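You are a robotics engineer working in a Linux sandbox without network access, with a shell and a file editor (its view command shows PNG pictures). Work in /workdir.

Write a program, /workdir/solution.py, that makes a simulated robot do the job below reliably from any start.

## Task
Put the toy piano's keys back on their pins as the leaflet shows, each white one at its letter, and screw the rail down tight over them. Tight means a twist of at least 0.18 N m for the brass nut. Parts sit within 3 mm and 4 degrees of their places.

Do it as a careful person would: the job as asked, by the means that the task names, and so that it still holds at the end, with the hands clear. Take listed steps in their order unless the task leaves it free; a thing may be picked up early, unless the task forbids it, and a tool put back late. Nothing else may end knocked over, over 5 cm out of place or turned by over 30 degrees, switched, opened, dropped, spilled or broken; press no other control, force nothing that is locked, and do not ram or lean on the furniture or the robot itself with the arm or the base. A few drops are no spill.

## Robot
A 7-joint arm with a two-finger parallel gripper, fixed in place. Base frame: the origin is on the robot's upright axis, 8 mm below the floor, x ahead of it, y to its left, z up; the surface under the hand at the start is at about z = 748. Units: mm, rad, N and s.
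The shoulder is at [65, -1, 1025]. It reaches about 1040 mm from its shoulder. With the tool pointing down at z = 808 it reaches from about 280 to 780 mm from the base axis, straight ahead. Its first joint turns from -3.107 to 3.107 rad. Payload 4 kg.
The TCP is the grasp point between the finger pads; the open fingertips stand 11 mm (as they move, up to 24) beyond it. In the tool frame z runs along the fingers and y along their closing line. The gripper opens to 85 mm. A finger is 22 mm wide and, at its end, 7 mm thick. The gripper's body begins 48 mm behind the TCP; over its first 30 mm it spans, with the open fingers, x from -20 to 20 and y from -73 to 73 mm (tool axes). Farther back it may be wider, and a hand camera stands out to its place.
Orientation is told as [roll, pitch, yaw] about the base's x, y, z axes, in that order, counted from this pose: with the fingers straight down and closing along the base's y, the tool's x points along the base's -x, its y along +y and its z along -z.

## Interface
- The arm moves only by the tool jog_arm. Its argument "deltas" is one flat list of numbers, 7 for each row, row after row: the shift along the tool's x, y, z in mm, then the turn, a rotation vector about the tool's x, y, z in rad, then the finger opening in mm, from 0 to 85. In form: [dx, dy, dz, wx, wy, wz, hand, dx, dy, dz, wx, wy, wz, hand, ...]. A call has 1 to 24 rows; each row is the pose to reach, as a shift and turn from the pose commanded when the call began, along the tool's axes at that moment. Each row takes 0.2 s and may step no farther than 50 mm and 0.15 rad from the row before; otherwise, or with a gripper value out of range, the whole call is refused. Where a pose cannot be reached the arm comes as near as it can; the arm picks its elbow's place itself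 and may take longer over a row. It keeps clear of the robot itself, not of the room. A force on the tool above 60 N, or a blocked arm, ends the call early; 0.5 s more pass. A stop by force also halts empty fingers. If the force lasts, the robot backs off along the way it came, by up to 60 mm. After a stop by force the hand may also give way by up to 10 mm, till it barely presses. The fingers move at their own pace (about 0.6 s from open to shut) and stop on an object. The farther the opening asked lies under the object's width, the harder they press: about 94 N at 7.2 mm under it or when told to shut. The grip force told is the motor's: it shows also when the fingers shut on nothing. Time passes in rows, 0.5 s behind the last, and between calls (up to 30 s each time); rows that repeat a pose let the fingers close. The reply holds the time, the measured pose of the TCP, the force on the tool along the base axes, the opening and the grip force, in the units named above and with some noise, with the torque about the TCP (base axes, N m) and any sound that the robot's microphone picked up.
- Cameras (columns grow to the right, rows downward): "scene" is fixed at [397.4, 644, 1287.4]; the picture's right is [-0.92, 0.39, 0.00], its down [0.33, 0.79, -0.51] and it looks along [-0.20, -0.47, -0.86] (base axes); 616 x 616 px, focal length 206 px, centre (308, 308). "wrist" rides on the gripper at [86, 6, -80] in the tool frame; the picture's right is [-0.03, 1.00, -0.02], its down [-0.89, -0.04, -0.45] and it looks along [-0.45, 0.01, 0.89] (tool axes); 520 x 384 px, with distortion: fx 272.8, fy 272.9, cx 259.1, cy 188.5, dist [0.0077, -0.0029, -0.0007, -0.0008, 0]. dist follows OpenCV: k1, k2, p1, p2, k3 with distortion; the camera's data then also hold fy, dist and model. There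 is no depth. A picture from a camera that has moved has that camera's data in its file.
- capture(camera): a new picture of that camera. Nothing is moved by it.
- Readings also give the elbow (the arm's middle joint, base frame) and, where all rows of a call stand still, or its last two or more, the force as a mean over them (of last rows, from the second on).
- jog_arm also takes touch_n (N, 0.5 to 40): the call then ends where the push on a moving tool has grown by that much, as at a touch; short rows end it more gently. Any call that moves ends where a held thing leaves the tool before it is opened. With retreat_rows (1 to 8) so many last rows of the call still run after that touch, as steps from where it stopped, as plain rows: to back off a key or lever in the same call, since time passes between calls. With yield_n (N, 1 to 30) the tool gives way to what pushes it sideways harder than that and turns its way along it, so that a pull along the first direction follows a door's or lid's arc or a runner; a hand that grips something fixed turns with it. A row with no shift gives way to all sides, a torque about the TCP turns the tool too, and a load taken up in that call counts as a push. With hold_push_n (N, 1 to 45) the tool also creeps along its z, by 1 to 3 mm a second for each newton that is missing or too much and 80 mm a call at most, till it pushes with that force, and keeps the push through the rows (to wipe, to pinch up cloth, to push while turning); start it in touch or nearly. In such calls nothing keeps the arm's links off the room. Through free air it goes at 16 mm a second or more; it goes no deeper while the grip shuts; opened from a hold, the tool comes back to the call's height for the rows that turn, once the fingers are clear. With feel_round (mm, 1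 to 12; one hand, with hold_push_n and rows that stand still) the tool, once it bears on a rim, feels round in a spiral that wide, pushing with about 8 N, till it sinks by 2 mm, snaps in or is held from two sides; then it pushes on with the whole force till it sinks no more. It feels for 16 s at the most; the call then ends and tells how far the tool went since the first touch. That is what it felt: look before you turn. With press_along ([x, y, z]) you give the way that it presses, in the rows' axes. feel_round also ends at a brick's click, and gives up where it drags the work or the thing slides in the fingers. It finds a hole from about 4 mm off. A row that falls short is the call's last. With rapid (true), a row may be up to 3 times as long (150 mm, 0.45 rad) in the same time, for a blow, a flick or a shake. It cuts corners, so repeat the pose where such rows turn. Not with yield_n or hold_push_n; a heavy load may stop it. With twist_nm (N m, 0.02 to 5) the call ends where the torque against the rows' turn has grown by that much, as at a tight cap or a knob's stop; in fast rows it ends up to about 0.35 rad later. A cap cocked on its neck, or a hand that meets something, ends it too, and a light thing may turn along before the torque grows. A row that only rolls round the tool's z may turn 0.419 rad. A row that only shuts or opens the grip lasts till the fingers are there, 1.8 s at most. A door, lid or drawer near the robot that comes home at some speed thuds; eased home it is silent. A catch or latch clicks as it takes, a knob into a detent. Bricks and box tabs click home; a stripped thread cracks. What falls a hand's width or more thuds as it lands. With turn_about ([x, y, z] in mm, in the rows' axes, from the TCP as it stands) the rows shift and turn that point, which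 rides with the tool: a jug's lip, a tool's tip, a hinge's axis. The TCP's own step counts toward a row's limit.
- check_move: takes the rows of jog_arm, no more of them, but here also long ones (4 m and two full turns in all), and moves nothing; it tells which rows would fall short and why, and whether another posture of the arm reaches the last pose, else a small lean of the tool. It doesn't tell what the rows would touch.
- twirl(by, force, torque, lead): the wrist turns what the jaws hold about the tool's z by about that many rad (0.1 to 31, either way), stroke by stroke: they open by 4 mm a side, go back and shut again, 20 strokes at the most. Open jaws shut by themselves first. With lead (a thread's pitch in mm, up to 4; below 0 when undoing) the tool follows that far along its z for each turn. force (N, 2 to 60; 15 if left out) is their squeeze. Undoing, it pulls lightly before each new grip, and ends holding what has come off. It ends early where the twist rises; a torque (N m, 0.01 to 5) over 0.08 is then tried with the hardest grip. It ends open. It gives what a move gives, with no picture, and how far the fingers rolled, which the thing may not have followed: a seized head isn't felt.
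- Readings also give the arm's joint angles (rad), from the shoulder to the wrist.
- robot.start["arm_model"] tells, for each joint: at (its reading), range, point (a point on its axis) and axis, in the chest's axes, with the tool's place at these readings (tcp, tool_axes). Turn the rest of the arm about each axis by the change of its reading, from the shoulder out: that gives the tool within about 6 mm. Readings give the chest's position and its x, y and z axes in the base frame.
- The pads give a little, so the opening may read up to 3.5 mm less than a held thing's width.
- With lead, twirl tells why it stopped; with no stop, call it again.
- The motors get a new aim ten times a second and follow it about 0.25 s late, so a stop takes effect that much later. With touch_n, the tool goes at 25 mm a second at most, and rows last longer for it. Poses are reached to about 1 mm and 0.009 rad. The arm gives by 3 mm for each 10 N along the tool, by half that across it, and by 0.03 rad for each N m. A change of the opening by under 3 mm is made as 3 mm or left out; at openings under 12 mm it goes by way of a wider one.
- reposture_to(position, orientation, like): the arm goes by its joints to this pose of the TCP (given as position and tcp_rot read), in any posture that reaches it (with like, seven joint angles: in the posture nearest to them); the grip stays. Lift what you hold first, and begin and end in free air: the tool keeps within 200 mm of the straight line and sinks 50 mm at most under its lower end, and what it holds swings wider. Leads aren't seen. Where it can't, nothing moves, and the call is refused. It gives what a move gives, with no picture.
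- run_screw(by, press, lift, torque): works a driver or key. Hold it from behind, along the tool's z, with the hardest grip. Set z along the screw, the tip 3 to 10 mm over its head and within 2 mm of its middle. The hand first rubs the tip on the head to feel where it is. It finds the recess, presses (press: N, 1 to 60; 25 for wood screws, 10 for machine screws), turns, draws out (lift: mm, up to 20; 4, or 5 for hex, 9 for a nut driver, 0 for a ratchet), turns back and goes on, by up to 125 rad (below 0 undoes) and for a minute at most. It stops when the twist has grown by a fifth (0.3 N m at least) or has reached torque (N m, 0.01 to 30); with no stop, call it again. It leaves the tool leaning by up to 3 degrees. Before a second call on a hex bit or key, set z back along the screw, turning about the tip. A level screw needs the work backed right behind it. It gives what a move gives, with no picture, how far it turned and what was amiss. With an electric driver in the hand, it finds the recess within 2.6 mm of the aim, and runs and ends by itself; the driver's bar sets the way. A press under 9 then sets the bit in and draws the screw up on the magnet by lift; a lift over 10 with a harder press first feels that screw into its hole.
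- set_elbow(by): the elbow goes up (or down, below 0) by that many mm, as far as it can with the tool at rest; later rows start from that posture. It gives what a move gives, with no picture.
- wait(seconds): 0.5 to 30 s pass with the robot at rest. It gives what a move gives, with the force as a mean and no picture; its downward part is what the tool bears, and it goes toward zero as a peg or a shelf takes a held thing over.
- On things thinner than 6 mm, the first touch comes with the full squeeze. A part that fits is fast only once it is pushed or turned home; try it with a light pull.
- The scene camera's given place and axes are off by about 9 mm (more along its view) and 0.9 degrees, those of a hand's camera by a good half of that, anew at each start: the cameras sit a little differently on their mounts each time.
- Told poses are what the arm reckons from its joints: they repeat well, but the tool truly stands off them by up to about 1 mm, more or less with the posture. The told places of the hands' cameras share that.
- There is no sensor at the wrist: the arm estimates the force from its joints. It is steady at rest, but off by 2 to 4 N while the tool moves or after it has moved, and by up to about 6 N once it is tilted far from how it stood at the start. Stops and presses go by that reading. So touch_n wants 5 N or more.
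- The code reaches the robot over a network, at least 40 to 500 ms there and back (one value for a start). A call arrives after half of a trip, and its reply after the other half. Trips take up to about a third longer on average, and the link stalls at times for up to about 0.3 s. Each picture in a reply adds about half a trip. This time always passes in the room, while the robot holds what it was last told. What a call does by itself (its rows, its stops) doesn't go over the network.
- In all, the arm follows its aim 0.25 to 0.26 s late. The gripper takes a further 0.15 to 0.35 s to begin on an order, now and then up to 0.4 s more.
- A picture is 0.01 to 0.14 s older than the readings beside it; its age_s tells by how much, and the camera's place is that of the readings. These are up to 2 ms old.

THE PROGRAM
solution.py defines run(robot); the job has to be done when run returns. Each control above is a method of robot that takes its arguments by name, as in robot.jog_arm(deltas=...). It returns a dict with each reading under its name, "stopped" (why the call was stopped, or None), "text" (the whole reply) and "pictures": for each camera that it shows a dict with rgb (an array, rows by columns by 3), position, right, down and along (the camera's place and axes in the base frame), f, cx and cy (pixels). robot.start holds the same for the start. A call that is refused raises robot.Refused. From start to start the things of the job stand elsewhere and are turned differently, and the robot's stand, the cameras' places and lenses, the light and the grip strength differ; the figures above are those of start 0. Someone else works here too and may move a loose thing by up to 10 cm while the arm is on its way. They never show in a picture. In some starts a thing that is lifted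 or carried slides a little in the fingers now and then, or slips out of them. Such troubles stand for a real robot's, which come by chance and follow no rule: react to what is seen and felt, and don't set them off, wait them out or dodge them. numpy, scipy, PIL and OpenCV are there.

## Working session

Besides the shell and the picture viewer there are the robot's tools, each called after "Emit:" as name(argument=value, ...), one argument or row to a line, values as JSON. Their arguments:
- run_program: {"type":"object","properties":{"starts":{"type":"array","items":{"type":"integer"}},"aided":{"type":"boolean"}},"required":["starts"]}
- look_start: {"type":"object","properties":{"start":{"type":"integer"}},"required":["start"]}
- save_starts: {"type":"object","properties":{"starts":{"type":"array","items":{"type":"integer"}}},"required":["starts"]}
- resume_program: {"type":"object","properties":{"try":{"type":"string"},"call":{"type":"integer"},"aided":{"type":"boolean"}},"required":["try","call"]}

Start 0 reads:
clock: 0.0
position: [176.9, 424.4, 1072.8]
tcp_rot: [0.0, 0.0, 0.0]
force: [0.0, 0.2, 0.5]
wrist_torque: [-0.03, 0.01, 0.0]
opening: 85.3
grasp_force: 0.1
joint angles: [1.304, 0.311, 0.007, 1.398, -0.003, 1.433, 1.845]
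elbow: [99.1, 122.9, 1425.0]
chest position: [-0.0, -0.0, 1024.9]
chest axes: [[1.0, -0.0002, 0.0], [0.0002, 1.0, 0.0], [0.0, 0.0, 1.0]]
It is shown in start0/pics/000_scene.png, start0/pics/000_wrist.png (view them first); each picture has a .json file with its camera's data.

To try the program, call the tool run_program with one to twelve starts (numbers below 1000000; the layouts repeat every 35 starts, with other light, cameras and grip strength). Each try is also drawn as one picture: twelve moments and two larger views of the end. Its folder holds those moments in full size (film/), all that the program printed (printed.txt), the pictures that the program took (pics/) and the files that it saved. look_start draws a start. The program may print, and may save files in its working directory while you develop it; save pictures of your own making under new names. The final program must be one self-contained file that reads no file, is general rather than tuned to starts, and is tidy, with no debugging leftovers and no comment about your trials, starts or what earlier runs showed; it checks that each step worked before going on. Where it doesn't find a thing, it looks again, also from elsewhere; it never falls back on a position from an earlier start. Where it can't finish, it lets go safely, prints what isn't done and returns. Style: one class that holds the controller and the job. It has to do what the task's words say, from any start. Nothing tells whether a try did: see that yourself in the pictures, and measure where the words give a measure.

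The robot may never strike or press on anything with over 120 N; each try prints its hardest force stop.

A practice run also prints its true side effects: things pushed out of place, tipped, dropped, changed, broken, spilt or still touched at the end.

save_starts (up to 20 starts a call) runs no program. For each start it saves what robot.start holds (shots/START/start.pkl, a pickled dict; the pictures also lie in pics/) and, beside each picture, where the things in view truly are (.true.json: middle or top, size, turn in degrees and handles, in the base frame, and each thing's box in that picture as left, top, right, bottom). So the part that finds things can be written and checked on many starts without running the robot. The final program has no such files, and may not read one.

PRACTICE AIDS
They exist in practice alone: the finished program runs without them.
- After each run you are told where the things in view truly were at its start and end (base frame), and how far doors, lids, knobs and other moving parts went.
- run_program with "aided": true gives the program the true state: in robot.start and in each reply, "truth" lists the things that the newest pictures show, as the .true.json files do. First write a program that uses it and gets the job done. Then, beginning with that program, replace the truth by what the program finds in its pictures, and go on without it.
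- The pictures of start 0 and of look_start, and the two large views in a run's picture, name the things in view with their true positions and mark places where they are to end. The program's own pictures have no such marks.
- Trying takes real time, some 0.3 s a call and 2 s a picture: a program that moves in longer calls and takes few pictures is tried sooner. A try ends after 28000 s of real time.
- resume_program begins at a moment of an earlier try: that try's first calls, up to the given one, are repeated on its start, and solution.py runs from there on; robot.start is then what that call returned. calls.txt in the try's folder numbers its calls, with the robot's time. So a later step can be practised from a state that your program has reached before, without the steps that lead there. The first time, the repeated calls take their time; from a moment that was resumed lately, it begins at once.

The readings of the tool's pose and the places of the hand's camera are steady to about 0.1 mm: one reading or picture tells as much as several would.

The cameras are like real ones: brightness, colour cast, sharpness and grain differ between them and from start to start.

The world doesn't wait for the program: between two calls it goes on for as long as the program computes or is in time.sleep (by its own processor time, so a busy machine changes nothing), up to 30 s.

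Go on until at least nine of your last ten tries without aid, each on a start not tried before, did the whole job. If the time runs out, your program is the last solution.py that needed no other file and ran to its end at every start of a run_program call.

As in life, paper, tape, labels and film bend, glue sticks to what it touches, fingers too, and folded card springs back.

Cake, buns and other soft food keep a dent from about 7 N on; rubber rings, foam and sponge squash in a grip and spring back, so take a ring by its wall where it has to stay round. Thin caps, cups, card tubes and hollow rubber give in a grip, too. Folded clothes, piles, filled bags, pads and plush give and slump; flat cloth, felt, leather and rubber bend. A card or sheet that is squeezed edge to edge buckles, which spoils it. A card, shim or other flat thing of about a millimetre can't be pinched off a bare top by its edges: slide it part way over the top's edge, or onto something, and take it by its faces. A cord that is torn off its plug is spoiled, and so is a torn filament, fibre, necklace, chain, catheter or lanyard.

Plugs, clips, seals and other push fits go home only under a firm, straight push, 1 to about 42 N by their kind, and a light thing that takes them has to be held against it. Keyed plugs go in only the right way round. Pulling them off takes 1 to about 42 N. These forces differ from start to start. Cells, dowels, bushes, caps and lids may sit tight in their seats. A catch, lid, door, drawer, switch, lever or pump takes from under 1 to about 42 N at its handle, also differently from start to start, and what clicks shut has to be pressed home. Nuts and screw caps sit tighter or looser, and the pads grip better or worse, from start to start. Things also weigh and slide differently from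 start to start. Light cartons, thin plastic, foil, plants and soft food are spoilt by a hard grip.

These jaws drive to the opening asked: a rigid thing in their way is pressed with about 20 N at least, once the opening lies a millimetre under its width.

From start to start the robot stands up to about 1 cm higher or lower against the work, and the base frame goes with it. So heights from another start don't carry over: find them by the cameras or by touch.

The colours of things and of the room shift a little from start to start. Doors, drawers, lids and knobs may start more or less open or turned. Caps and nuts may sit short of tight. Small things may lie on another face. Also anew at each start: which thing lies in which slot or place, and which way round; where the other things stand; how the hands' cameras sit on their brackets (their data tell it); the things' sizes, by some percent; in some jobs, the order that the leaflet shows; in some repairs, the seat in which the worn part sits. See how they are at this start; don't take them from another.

```bash
cd /workdir; ls -laR . | head -50; cat start0/pics/*.json; nproc; python3 -c "import cv2, scipy, numpy; print(cv2.__version__, scipy.__version__, numpy.__version__)"
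```

```text
.:
total 16
drwxr-xr-x  4 agent agent 4096 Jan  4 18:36 .
drwxr-xr-x 22 root  root  4096 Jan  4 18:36 ..
drwxr-xr-x  2 agent agent 4096 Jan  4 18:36 pics
drwxr-xr-x  3 agent agent 4096 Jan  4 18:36 start0

./pics:
total 8
drwxr-xr-x 2 agent agent 4096 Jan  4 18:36 .
drwxr-xr-x 4 agent agent 4096 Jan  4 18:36 ..

./start0:
total 12
drwxr-xr-x 3 agent agent 4096 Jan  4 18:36 .
drwxr-xr-x 4 agent agent 4096 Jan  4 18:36 ..
drwxr-xr-x 2 agent agent 4096 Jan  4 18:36 pics

./start0/pics:
total 968
drwxr-xr-x 2 agent agent   4096 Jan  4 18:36 .
drwxr-xr-x 3 agent agent   4096 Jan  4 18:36 ..
-rw-r--r-- 1 agent agent    196 Jan  1  1970 000_scene.json
-rw-r--r-- 1 agent agent 620906 Jan  1  1970 000_scene.png
-rw-r--r-- 1 agent agent    274 Jan  1  1970 000_wrist.json
-rw-r--r-- 1 agent agent 348976 Jan  1  1970 000_wrist.png
{"position": [397.4, 644.0, 1287.4], "right": [-0.9213, 0.3889, 0.0], "down": [0.3349, 0.7933, -0.5085], "along": [-0.1978, -0.4685, -0.8611], "f": 206.4, "cx": 308.0, "cy": 308.0, "age_s": 0.112}{"position": [91.4, 430.1, 1152.4], "right": [0.0305, 0.9992, 0.0251], "down": [0.8936, -0.0384, 0.4472], "along": [0.4479, 0.0088, -0.894], "f": 272.8, "cx": 259.1, "cy": 188.5, "fy": 272.9, "dist": [0.0077, -0.0029, -0.0007, -0.0008, 0], "model": "radial", "age_s": 0.115}2
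4.12.0 1.16.1 2.3.5
```

View /workdir/start0/pics/000_scene.png

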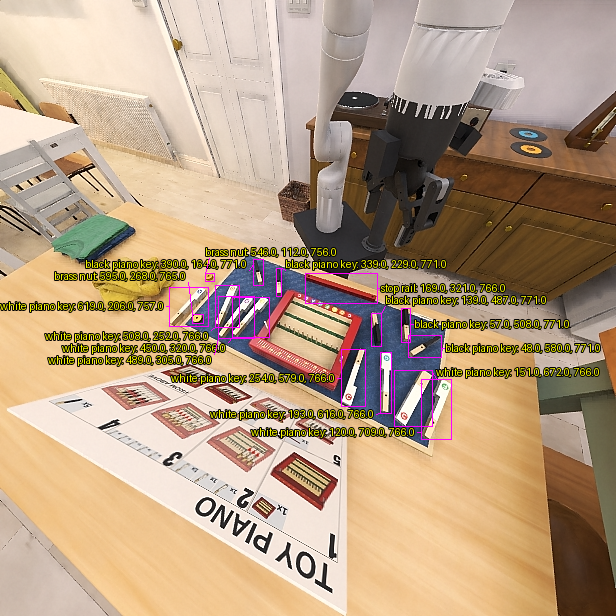

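View /workdir/start0/pics/000_wrist.png

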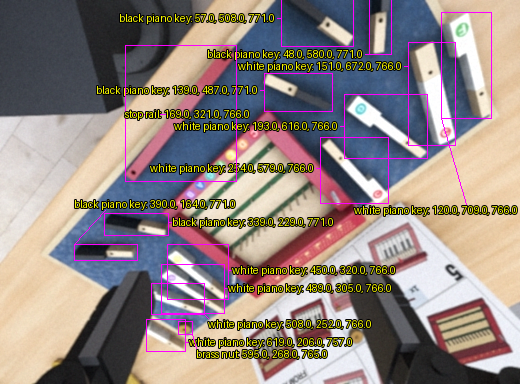

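Emit:
save_starts(
  starts=[0,1,2,3,4,5,6,7,8,9,10,11,12,13,14,15,16,17,18,19],
)

```text
shots/0: start.pkl, pics/000_scene.true.json, pics/000_wrist.true.json
shots/1: start.pkl, pics/000_scene.true.json, pics/000_wrist.true.json
shots/2: start.pkl, pics/000_scene.true.json, pics/000_wrist.true.json
shots/3: start.pkl, pics/000_scene.true.json, pics/000_wrist.true.json
shots/4: start.pkl, pics/000_scene.true.json, pics/000_wrist.true.json
shots/5: start.pkl, pics/000_scene.true.json, pics/000_wrist.true.json
shots/6: start.pkl, pics/000_scene.true.json, pics/000_wrist.true.json
shots/7: start.pkl, pics/000_scene.true.json, pics/000_wrist.true.json
shots/8: start.pkl, pics/000_scene.true.json, pics/000_wrist.true.json
shots/9: start.pkl, pics/000_scene.true.json, pics/000_wrist.true.json
shots/10: start.pkl, pics/000_scene.true.json, pics/000_wrist.true.json
shots/11: start.pkl, pics/000_scene.true.json, pics/000_wrist.true.json
shots/12: start.pkl, pics/000_scene.true.json, pics/000_wrist.true.json
shots/13: start.pkl, pics/000_scene.true.json, pics/000_wrist.true.json
shots/14: start.pkl, pics/000_scene.true.json, pics/000_wrist.true.json
shots/15: start.pkl, pics/000_scene.true.json, pics/000_wrist.true.json
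shots/16: start.pkl, pics/000_scene.true.json, pics/000_wrist.true.json
shots/17: start.pkl, pics/000_scene.true.json, pics/000_wrist.true.json
shots/18: start.pkl, pics/000_scene.true.json, pics/000_wrist.true.json
shots/19: start.pkl, pics/000_scene.true.json, pics/000_wrist.true.json
```

```bash
cd /workdir; ls -R shots/0; cat shots/0/pics/*scene*.true.json; free -g; pip list 2>/dev/null
```

```text
shots/0:
pics
start.pkl

shots/0/pics:
000_scene.json
000_scene.png
000_scene.true.json
000_wrist.json
000_wrist.png
000_wrist.true.json
{"time_s": 0.0, "things": [{"name": "white piano key", "centre": [254.0, 579.0, 766.0], "size": [22.0, 138.0, 17.0], "yaw": 133.0, "tilt": 0, "foot_top_z": [757.0, 775.0], "box": [341, 349, 365, 406]}, {"name": "black piano key", "centre": [139.0, 487.0, 771.0], "size": [12.0, 94.0, 28.0], "yaw": 156.0, "tilt": 0, "foot_top_z": [757.0, 786.0], "box": [371, 313, 381, 346]}, {"name": "white piano key", "centre": [508.0, 252.0, 766.0], "size": [22.0, 138.0, 17.0], "yaw": -31.0, "tilt": 0, "foot_top_z": [757.0, 775.0], "box": [215, 285, 239, 327]}, {"name": "black piano key", "centre": [57.0, 508.0, 771.0], "size": [12.0, 94.0, 28.0], "yaw": -32.0, "tilt": 0, "foot_top_z": [757.0, 786.0], "box": [401, 308, 410, 342]}, {"name": "white piano key", "centre": [450.0, 320.0, 766.0], "size": [22.0, 138.0, 17.0], "yaw": -52.0, "tilt": 0, "foot_top_z": [757.0, 775.0], "box": [232, 297, 269, 337]}, {"name": "white piano key", "centre": [120.0, 709.0, 766.0], "size": [22.0, 138.0, 17.0], "yaw": -60.0, "tilt": 0, "foot_top_z": [757.0, 775.0], "box": [421, 379, 451, 439]}, {"name": "black piano key", "centre": [48.0, 580.0, 771.0], "size": [12.0, 94.0, 28.0], "yaw": -84.0, "tilt": 0, "foot_top_z": [757.0, 786.0], "box": [408, 335, 441, 357]}, {"name":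 "white piano key", "centre": [193.0, 616.0, 766.0], "size": [22.0, 138.0, 17.0], "yaw": -35.0, "tilt": 0, "foot_top_z": [757.0, 775.0], "box": [380, 352, 391, 413]}, {"name": "black piano key", "centre": [339.0, 229.0, 771.0], "size": [12.0, 94.0, 28.0], "yaw": -16.0, "tilt": 0, "foot_top_z": [757.0, 786.0], "box": [276, 268, 281, 296]}, {"name": "white piano key", "centre": [619.0, 206.0, 757.0], "size": [22.0, 138.0, 17.0], "yaw": -48.0, "tilt": 0, "foot_top_z": [748.0, 766.0], "box": [169, 287, 208, 326]}, {"name": "black piano key", "centre": [390.0, 164.0, 771.0], "size": [12.0, 94.0, 28.0], "yaw": -5.0, "tilt": 0, "foot_top_z": [757.0, 786.0], "box": [253, 259, 263, 285]}, {"name": "white piano key", "centre": [489.0, 305.0, 766.0], "size": [22.0, 138.0, 17.0], "yaw": -46.0, "tilt": 0, "foot_top_z": [757.0, 775.0], "box": [218, 296, 254, 338]}, {"name": "white piano key", "centre": [151.0, 672.0, 766.0], "size": [22.0, 138.0, 17.0], "yaw": 117.0, "tilt": 0, "foot_top_z": [757.0, 775.0], "box": [394, 370, 432, 426]}, {"name": "stop rail", "centre": [169.0, 321.0, 766.0], "size": [231.0, 16.0, 17.0], "yaw": -45.0, "tilt": 0, "foot_top_z": [757.0, 775.0], "box": [305, 273, 377, 303]}, {"name": "brass nut", "centre": [595.0, 268.0, 765.0], "size": [25.0, 24.0, 15.0], "yaw": -36.0, "tilt": 0, "foot_top_z": [757.0, 772.0], "box": [192, 314, 203, 323]}, {"name": "brass nut", "centre": [546.0, 112.0, 756.0], "size": [25.0, 24.0, 15.0], "yaw": -154.0, "tilt": 0, "foot_top_z": [748.0, 763.0], "box": [205, 273, 214, 281]}]}               total        used        free      shared  buff/cache   available
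Mem:               3           0           3           0           0           3
Swap:              0           0           0
```

Emit:
save_starts(
  starts=[20,21,22,23,24,25,26,27,28,29,30,31,32,33,34],
)

```text
shots/20: start.pkl, pics/000_scene.true.json, pics/000_wrist.true.json
shots/21: start.pkl, pics/000_scene.true.json, pics/000_wrist.true.json
shots/22: start.pkl, pics/000_scene.true.json, pics/000_wrist.true.json
shots/23: start.pkl, pics/000_scene.true.json, pics/000_wrist.true.json
shots/24: start.pkl, pics/000_scene.true.json, pics/000_wrist.true.json
shots/25: start.pkl, pics/000_scene.true.json, pics/000_wrist.true.json
shots/26: start.pkl, pics/000_scene.true.json, pics/000_wrist.true.json
shots/27: start.pkl, pics/000_scene.true.json, pics/000_wrist.true.json
shots/28: start.pkl, pics/000_scene.true.json, pics/000_wrist.true.json
shots/29: start.pkl, pics/000_scene.true.json, pics/000_wrist.true.json
shots/30: start.pkl, pics/000_scene.true.json, pics/000_wrist.true.json
shots/31: start.pkl, pics/000_scene.true.json, pics/000_wrist.true.json
shots/32: start.pkl, pics/000_scene.true.json, pics/000_wrist.true.json
shots/33: start.pkl, pics/000_scene.true.json, pics/000_wrist.true.json
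shots/34: start.pkl, pics/000_scene.true.json, pics/000_wrist.true.json
```

```bash
cd /workdir; mkdir -p tmp; python3 -c "
from PIL import Image
ims=[Image.open(f'shots/{s}/pics/000_scene.png') for s in (0,1,2,3,4,5)]
W=Image.new('RGB',(616*3,616*2))
for i,m in enumerate(ims): W.paste(m,(616*(i%3),616*(i//3)))
W.save('tmp/a.png')
ims=[Image.open(f'shots/{s}/pics/000_wrist.png') for s in range(12)]
W=Image.new('RGB',(520*3,384*4))
for i,m in enumerate(ims): W.paste(m,(520*(i%3),384*(i//3)))
W.save('tmp/b.png')
"
```

```text
(no output)
```

View /workdir/tmp/a.png

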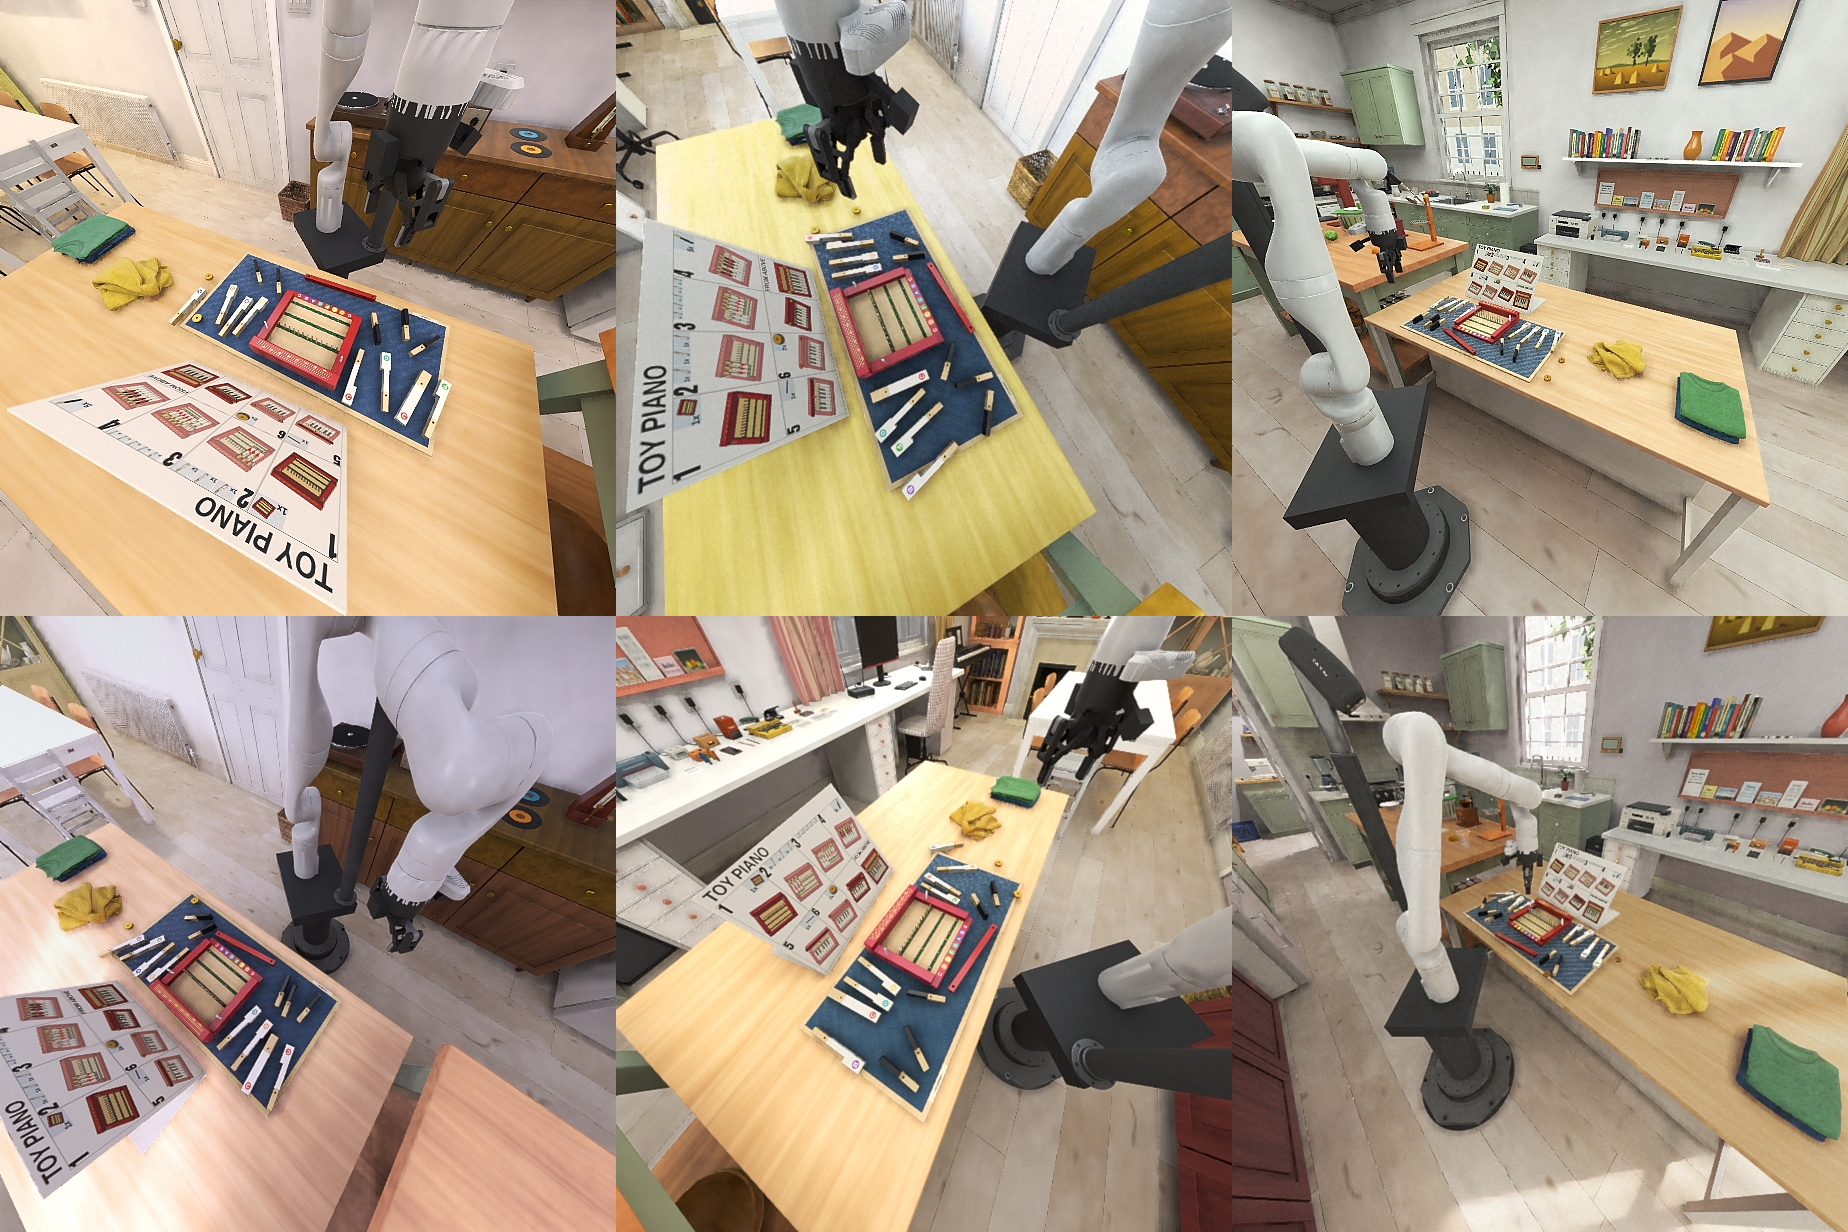

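View /workdir/tmp/b.png

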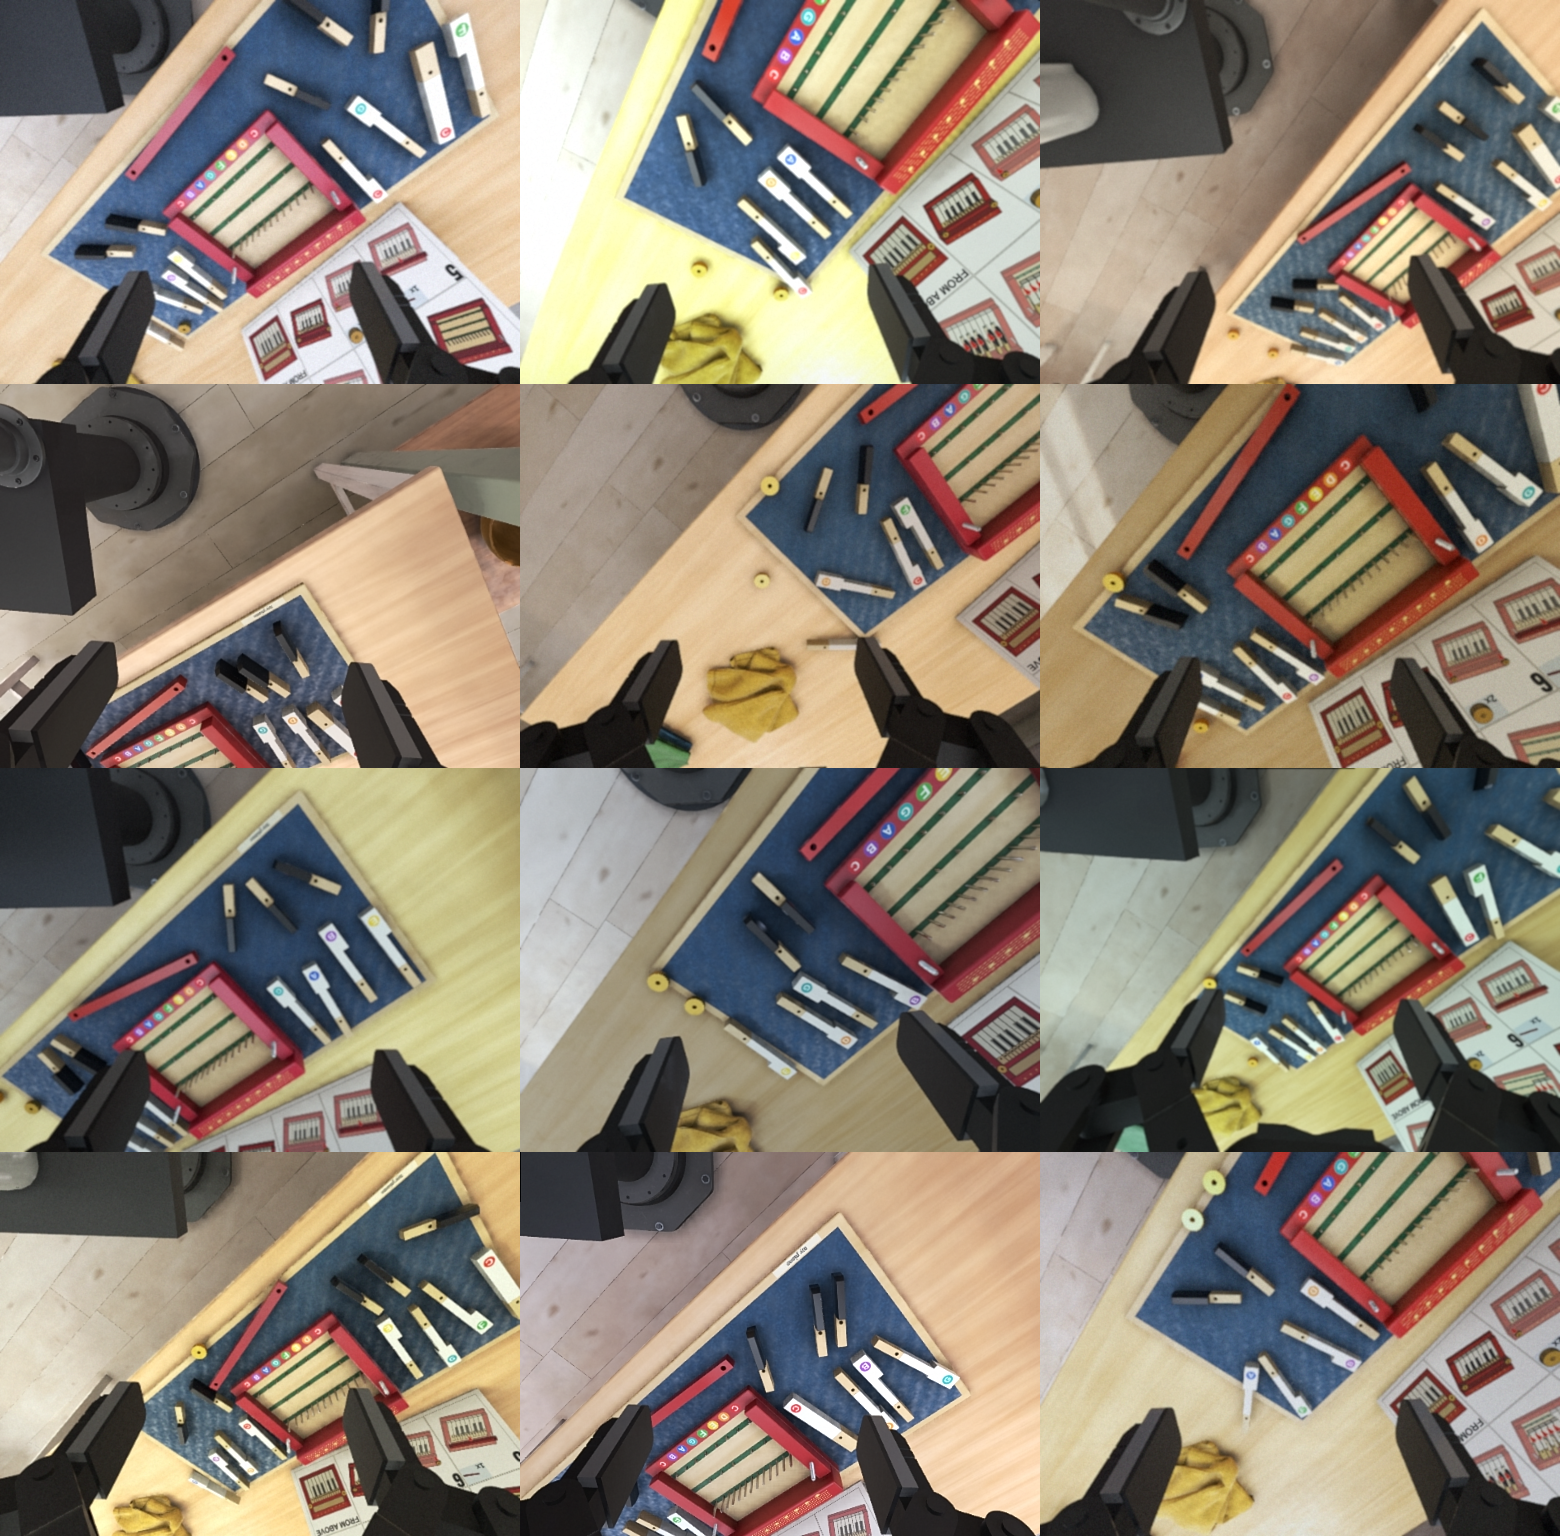

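```bash
cd /workdir; cat > tmp/lay.py <<'E'
import pickle, json, numpy as np, cv2
W=np.full((5*330,7*300,3),255,np.uint8)
for s in range(35):
    d=pickle.load(open(f'shots/{s}/start.pkl','rb'))
    t=json.load(open(f'shots/{s}/pics/000_scene.true.json'))
    w=d['pictures']['wrist']
    R0=np.diag([-1,1,-1.])
    print(s,d['position'],'cam',np.round(R0@(w['position']-d['position'])),np.round(R0@w['along'],2),w['f'],w['rgb'].shape,w['dist'][:2],len(t['things']),[ (x['name'][:5],x['tilt']) for x in t['things'] if x['tilt']], [x['size'] for x in t['things'] if x['name']=='stop rail'], round(max(np.hypot(x['centre'][0]-60,x['centre'][1]) for x in t['things'])), round(min(np.hypot(x['centre'][0]-60,x['centre'][1]) for x in t['things'])), d['pictures']['scene']['position'])
    im=np.full((330*3,300*3,3),200,np.uint8)
    for x in t['things']:
        c=x['centre']
        p=cv2.boxPoints(((c[0],c[1]),tuple(x['size'][:2]),x['yaw']))
        p=np.c_[p[:,0]+50,860-p[:,1]].astype(int)
        col={'white':(255,255,255),'black':(0,0,0),'stop ':(0,0,255),'brass':(0,200,255)}[x['name'][:5]]
        cv2.fillPoly(im,[p],col)
        if x['tilt']: cv2.polylines(im,[p],True,(255,0,0),4)
    cv2.putText(im,str(s),(20,80),0,3,(0,0,0),4)
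    cv2.rectangle(im,(0,0),(899,989),(0,0,0),4)
    W[330*(s//7):330*(s//7+1),300*(s%7):300*(s%7+1)]=cv2.resize(im,(300,330),interpolation=cv2.INTER_AREA)
cv2.imwrite('tmp/a.png',W)
E
python3 tmp/lay.py
```

```text
0 [176.9, 424.4, 1072.8] cam [ 86.   6. -80.] [-0.45  0.01  0.89] 272.8 (384, 520, 3) [ 0.0077 -0.0029] 16 [] [[231.0, 16.0, 17.0]] 712 339 [ 397.4  644.  1287.4]
1 [455.5, 242.7, 1047.2] cam [ 79.   4. -76.] [-0.41 -0.02  0.91] 282.3 (384, 520, 3) [ 0.0109 -0.0253] 16 [] [[233.0, 16.0, 18.0]] 714 318 [ 222.   496.2 1282. ]
2 [114.9, 358.1, 1100.9] cam [ 82.   3. -76.] [-0.46 -0.01  0.89] 278.7 (384, 520, 3) [-0.0282  0.0158] 16 [] [[228.0, 15.0, 17.0]] 775 464 [ 402.4 -489.4 1447.7]
3 [0.9, 459.6, 1020.2] cam [ 81.   2. -75.] [-0.36  0.04  0.93] 286.3 (384, 520, 3) [-0.0237  0.0109] 16 [] [[236.0, 16.0, 18.0]] 713 409 [ 218.5  643.9 1431.6]
4 [449.9, 96.4, 1065.8] cam [ 84.  -3. -79.] [-0.4   0.04  0.92] 263.5 (384, 520, 3) [-0.0097 -0.0102] 16 [('white', 6)] [[233.0, 16.0, 18.0]] 693 348 [  56.5  498.1 1270.5]
5 [349.1, 299.8, 990.6] cam [ 86.  -2. -80.] [-0.39  0.05  0.92] 263.4 (384, 520, 3) [-0.0203  0.011 ] 16 [] [[227.0, 15.0, 17.0]] 659 321 [ 399.9 -490.1 1432. ]
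6 [161.6, 429.9, 1082.1] cam [ 78.   2. -78.] [-0.36 -0.04  0.93] 301.3 (384, 520, 3) [-0.0077  0.008 ] 16 [('white', 6)] [[231.0, 16.0, 17.0]] 637 319 [ 221.8 -488.6 1280. ]
7 [422.4, 180.3, 1005.4] cam [ 78.  -1. -80.] [-0.42  0.01  0.91] 274.1 (384, 520, 3) [ 0.0252 -0.0053] 16 [] [[232.0, 16.0, 18.0]] 700 395 [ 221.5 -492.4 1435.3]
8 [169.1, 417.7, 1090.7] cam [ 80.  -6. -80.] [-0.5  -0.    0.86] 248.7 (384, 520, 3) [0.0276 0.0091] 16 [] [[229.0, 15.0, 17.0]] 785 404 [ 220.7  501.5 1445.2]
9 [166.2, 337.4, 1107.7] cam [ 78.   2. -74.] [-0.49 -0.01  0.87] 290.2 (384, 520, 3) [ 0.0157 -0.0062] 16 [('white', 20)] [[232.0, 16.0, 18.0]] 724 371 [ 222.5  497.  1439.1]
10 [187.5, 419.6, 1048.5] cam [ 82.   5. -81.] [-0.42  0.06  0.9 ] 310.9 (384, 520, 3) [-0.0373  0.0165] 16 [] [[231.0, 16.0, 17.0]] 782 433 [ 398.1  646.6 1445.8]
11 [324.3, 326.2, 1091.7] cam [ 78.   4. -78.] [-0.47  0.05  0.88] 307.2 (384, 520, 3) [-0.0241  0.0021] 16 [('white', 9)] [[226.0, 15.0, 17.0]] 743 304 [ 395.6 -490.6 1287.4]
12 [541.6, -48.0, 1020.4] cam [ 77.  -0. -76.] [-0.39  0.05  0.92] 284.2 (384, 520, 3) [ 0.0386 -0.0131] 16 [] [[230.0, 15.0, 17.0]] 628 314 [  53.4  643.3 1437.5]
13 [447.2, 108.3, 1109.4] cam [ 79.   3. -75.] [-0.49  0.01  0.87] 286.6 (384, 520, 3) [-0.0248  0.0187] 16 [] [[226.0, 15.0, 17.0]] 646 317 [ 398.6  642.6 1288.9]
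14 [377.6, -301.8, 1028.1] cam [ 78.  -2. -81.] [-0.42 -0.04  0.91] 261.7 (384, 520, 3) [-0.0011  0.0235] 16 [('white', 6)] [[233.0, 16.0, 18.0]] 665 316 [  57.2  493.1 1281.6]
15 [321.1, 305.4, 1041.4] cam [ 85.   6. -77.] [-0.39  0.02  0.92] 258.8 (384, 520, 3) [-0.0001  0.0091] 16 [] [[220.0, 15.0, 17.0]] 612 303 [  58.3 -644.4 1450. ]
16 [227.6, 421.2, 1007.9] cam [ 82.  -5. -79.] [-0.38 -0.01  0.92] 293.2 (384, 520, 3) [-0.0137  0.0128] 16 [('white', 6), ('brass', 46)] [[235.0, 16.0, 18.0]] 723 397 [ 397.7  498.1 1275.5]
17 [457.6, -48.2, 1028.4] cam [ 75.   1. -74.] [-0.45  0.05  0.89] 273.4 (384, 520, 3) [-0.0226  0.0092] 16 [('white', 6)] [[230.0, 15.0, 17.0]] 676 336 [ 226.8 -492.3 1272.7]
18 [458.1, -39.8, 1054.2] cam [ 76.   2. -79.] [-0.44 -0.03  0.9 ] 245.8 (384, 520, 3) [-0.0002  0.0135] 16 [] [[228.0, 15.0, 17.0]] 751 344 [ 222.   643.5 1442.8]
19 [116.8, 445.3, 1035.8] cam [ 76.   6. -75.] [-0.45  0.01  0.89] 315.4 (384, 520, 3) [-0.0339  0.0049] 16 [('white', 5)] [[231.0, 16.0, 17.0]] 715 354 [ 398.   497.1 1439.4]
20 [345.3, 334.4, 1047.9] cam [ 77.  -5. -75.] [-0.41 -0.03  0.91] 288.5 (384, 520, 3) [-0.0357  0.0046] 16 [('white', 6)] [[226.0, 15.0, 17.0]] 720 380 [ 397.6  647.1 1432.4]
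21 [459.9, -2.1, 1046.2] cam [ 77.   3. -78.] [-0.36 -0.04  0.93] 261.7 (384, 520, 3) [ 0.0112 -0.0015] 16 [] [[227.0, 15.0, 17.0]] 691 317 [  56.1  495.2 1444.8]
22 [320.2, 329.6, 1047.9] cam [ 85.  -3. -79.] [-0.37  0.02  0.93] 308.2 (384, 520, 3) [-0.0082 -0.0058] 16 [('white', 5)] [[226.0, 15.0, 17.0]] 708 404 [  58.9  646.8 1272.9]
23 [459.7, -9.9, 1053.6] cam [ 75.  -4. -76.] [-0.36  0.04  0.93] 300.7 (384, 520, 3) [ 0.0384 -0.0014] 16 [('white', 5)] [[223.0, 15.0, 17.0]] 634 310 [ 397.9 -639.9 1434.1]
24 [52.2, 418.7, 1037.7] cam [ 82.   1. -76.] [-0.44 -0.05  0.9 ] 298.7 (384, 520, 3) [ 0.0336 -0.0146] 16 [] [[225.0, 15.0, 17.0]] 797 501 [  54.7  645.  1431.2]
25 [13.1, 376.3, 1106.5] cam [ 80.  -5. -79.] [-0.45  0.01  0.89] 291.4 (384, 520, 3) [ 0.0019 -0.0075] 16 [] [[224.0, 15.0, 17.0]] 761 461 [ 400.6 -488.4 1294.4]
26 [223.2, 402.1, 1060.1] cam [ 80.  -6. -74.] [-0.49  0.01  0.87] 266.5 (384, 520, 3) [ 0.0084 -0.0051] 16 [] [[236.0, 16.0, 18.0]] 721 374 [ 220.6  646.6 1443.2]
27 [471.4, 270.8, 1071.4] cam [ 82.  -6. -80.] [-0.4   0.04  0.92] 293.8 (384, 520, 3) [ 0.0096 -0.0065] 16 [] [[229.0, 15.0, 17.0]] 791 418 [  58.1  500.3 1284.2]
28 [238.1, 362.0, 1029.8] cam [ 79.   2. -79.] [-0.42  0.03  0.9 ] 297.5 (384, 520, 3) [ 0.0091 -0.0138] 16 [('white', 5)] [[234.0, 16.0, 18.0]] 732 410 [ 398.5  497.3 1433.2]
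29 [457.7, 47.0, 1025.9] cam [ 79.  -1. -78.] [-0.44  0.03  0.9 ] 256.1 (384, 520, 3) [ 0.0201 -0.0083] 16 [] [[230.0, 15.0, 17.0]] 748 372 [ 401.6  645.6 1445. ]
30 [245.1, 284.5, 1106.4] cam [ 77.   2. -77.] [-0.38 -0.02  0.92] 276.2 (384, 520, 3) [-0.0234  0.0002] 16 [] [[222.0, 15.0, 17.0]] 760 414 [ 400.   496.8 1445.2]
31 [189.8, 373.4, 1021.6] cam [ 77.  -1. -79.] [-0.39  0.07  0.92] 255.3 (384, 520, 3) [ 0.0133 -0.0137] 16 [] [[237.0, 16.0, 18.0]] 758 316 [ 398.7  644.9 1286.8]
32 [468.2, 308.0, 1018.3] cam [ 83.  -4. -81.] [-0.48 -0.04  0.88] 244.2 (384, 520, 3) [0.0153 0.0272] 16 [('white', 90)] [[224.0, 15.0, 17.0]] 743 398 [  55.5  501.7 1446.8]
33 [452.7, 77.6, 1069.6] cam [ 83.   2. -76.] [-0.39 -0.06  0.92] 298.0 (384, 520, 3) [ 0.0004 -0.0087] 16 [('white', 6)] [[226.0, 15.0, 17.0]] 696 346 [ 223.4  497.2 1441. ]
34 [409.3, 334.0, 1016.9] cam [ 78.   1. -75.] [-0.36  0.01  0.93] 291.1 (384, 520, 3) [ 0.0112 -0.001 ] 16 [('white', 5)] [[224.0, 15.0, 17.0]] 705 307 [ 399.3 -638.4 1438.6]
```

View /workdir/tmp/a.png

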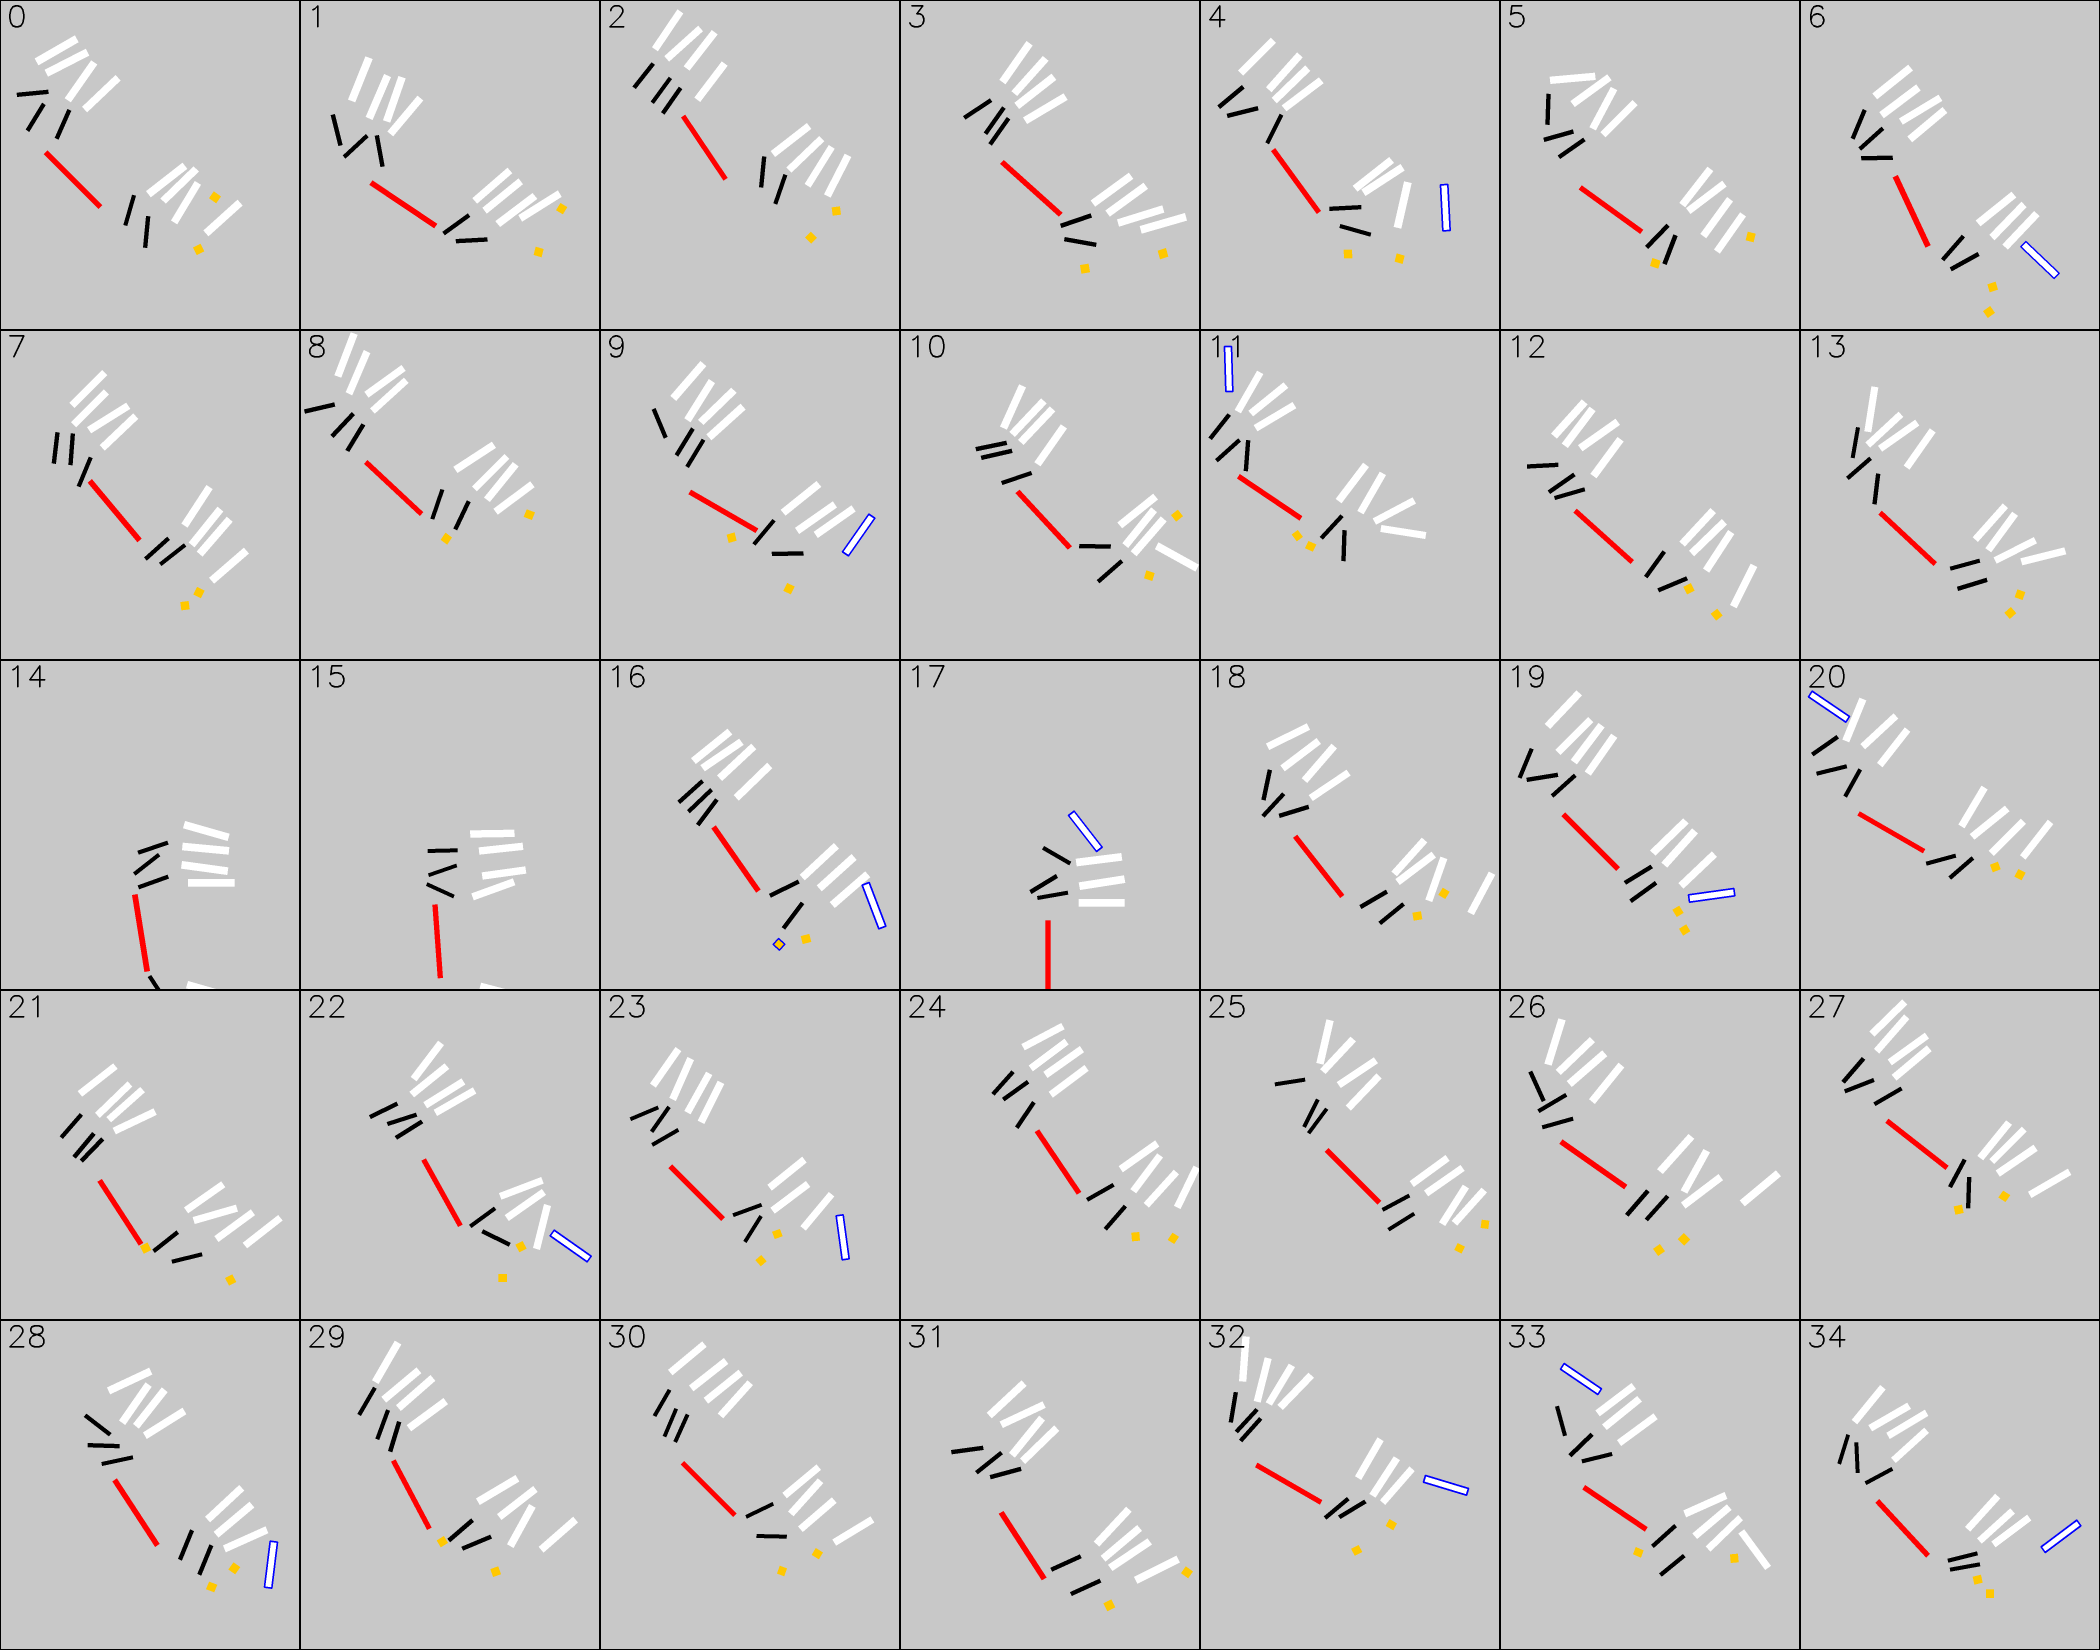

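```bash
cd /workdir; cat > base.py <<'E'
import pickle, time
import numpy as np
from scipy.spatial.transform import Rotation as Rot
R0 = np.diag([-1., 1., -1.])
def rot_of(rpy): return Rot.from_euler('xyz', rpy).as_matrix() @ R0
def down(yaw, pitch=0.): return rot_of([0, pitch, yaw])
class Base:
    def __init__(s, robot):
        s.robot = robot; s.n = 0; s.log = []
        s.note(robot.start)
        w = robot.start['pictures'].get('wrist') or robot.capture(camera='wrist')['pictures']['wrist']
        s.cam_p = s.R.T @ (w['position'] - s.p)
        s.cam_R = s.R.T @ np.array([w['right'], w['down'], w['along']]).T
        s.hand = robot.start['opening'] if robot.start['opening'] < 84 else 85
    def note(s, r):
        s.r = r
        if 'position' in r:
            s.p = np.array(r['position']); s.R = rot_of(r['tcp_rot'])
        return r
    def move(s, p, R=None, hand=None, step=45., hold=0, **kw):
        R = s.R if R is None else R
        if hand is not None: s.hand = hand
        while True:
            d = s.R.T @ (np.array(p) - s.p); w = Rot.from_matrix(s.R.T @ R).as_rotvec()
            n = int(max(1, np.ceil(np.linalg.norm(d) / step), np.ceil(np.linalg.norm(w) / .14)))
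            rows = [list(d * min(k, n) / n) + list(w * min(k, n) / n) + [s.hand] for k in range(1, min(n + hold, 24) + 1)]
            r = s.note(s.robot.jog_arm(deltas=[float(x) for q in rows for x in q], **kw))
            if r['stopped']: print('stopped', r['stopped'])
            if n <= 24 or r['stopped']: return r
    def shot(s, tag, cam='wrist'):
        r = s.robot.capture(camera=cam)
        s.log.append(dict(tag=tag, pic=r['pictures'][cam], p=s.p, R=s.R, truth=r.get('truth'), q=s.r.get('joint angles')))
        return r
    def save(s):
        pickle.dump(s.log, open('log.pkl', 'wb'))
    def aim(s, target, dist, R):
        along = R @ s.cam_R[:, 2]
        return s.move(np.array(target) - along * dist - R @ s.cam_p, R)
E
cat base.py > solution.py; cat >> solution.py <<'E'
def run(robot):
    b = Base(robot)
    a = np.radians(45)
    u = np.array([np.cos(a), np.sin(a), 0]); v = np.array([-u[1], u[0], 0])
    c = np.array([320, 430, 775.])
    r = b.move(c - 60*u + [0, 0, 300], down(a))
    print(r['text']); print(r.keys(), r['pictures'].keys())
    r = b.shot('over'); print(r['text']); print(r.keys()); print(r.get('truth'))
    for k in (-1, 0, 1):
        b.move(c + 90*u + 110*k*v + [0, 0, 200], down(a, -0.5)); b.shot('leaf')
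    for k in (1, 0, -1):
        b.move(c + 80*u + 120*k*v + [0, 0, 110], down(a, -0.4)); b.shot('leaf')
    b.aim(c, 330, down(a, 0.45)); b.shot('top')
    b.aim(c, 230, down(a, 0.45)); b.shot('top')
    b.aim(c, 200, down(a, 0.)); b.shot('top')
    for k in (-1, 1):
        b.aim(c + 55*k*v, 175, down(a, 0.)); b.shot('top')
    b.aim(c, 200, down(a, -0.4)); b.shot('top')
    b.aim(c, 200, down(a+1.57, -0.)); b.shot('top')
    b.aim(c, 200, down(a+1.57, -0.4)); b.shot('top')
    b.aim([193,616,770], 200, down(a, 0.3)); b.shot('keys')
    b.aim([193,616,770], 180, down(a+1.57, -0.3)); b.shot('keys')
    b.aim([90,520,770], 180, down(a+1.57, -0.3)); b.shot('keys')
    b.aim([90,520,770], 200, down(a, 0.3)); b.shot('keys')
    b.move(b.p+[0,0,80])
    b.aim([489,305,770], 200, down(a, 0.3)); b.shot('keys')
    b.aim([590,230,770], 160, down(a, 0)); b.shot('keys')
    b.move(b.p+[0,0,80])
    r=b.aim([169,321,770], 200, down(a, 0)); b.shot('rail')
    print(r['text'])
    b.save()
E
```

```text
(no output)
```

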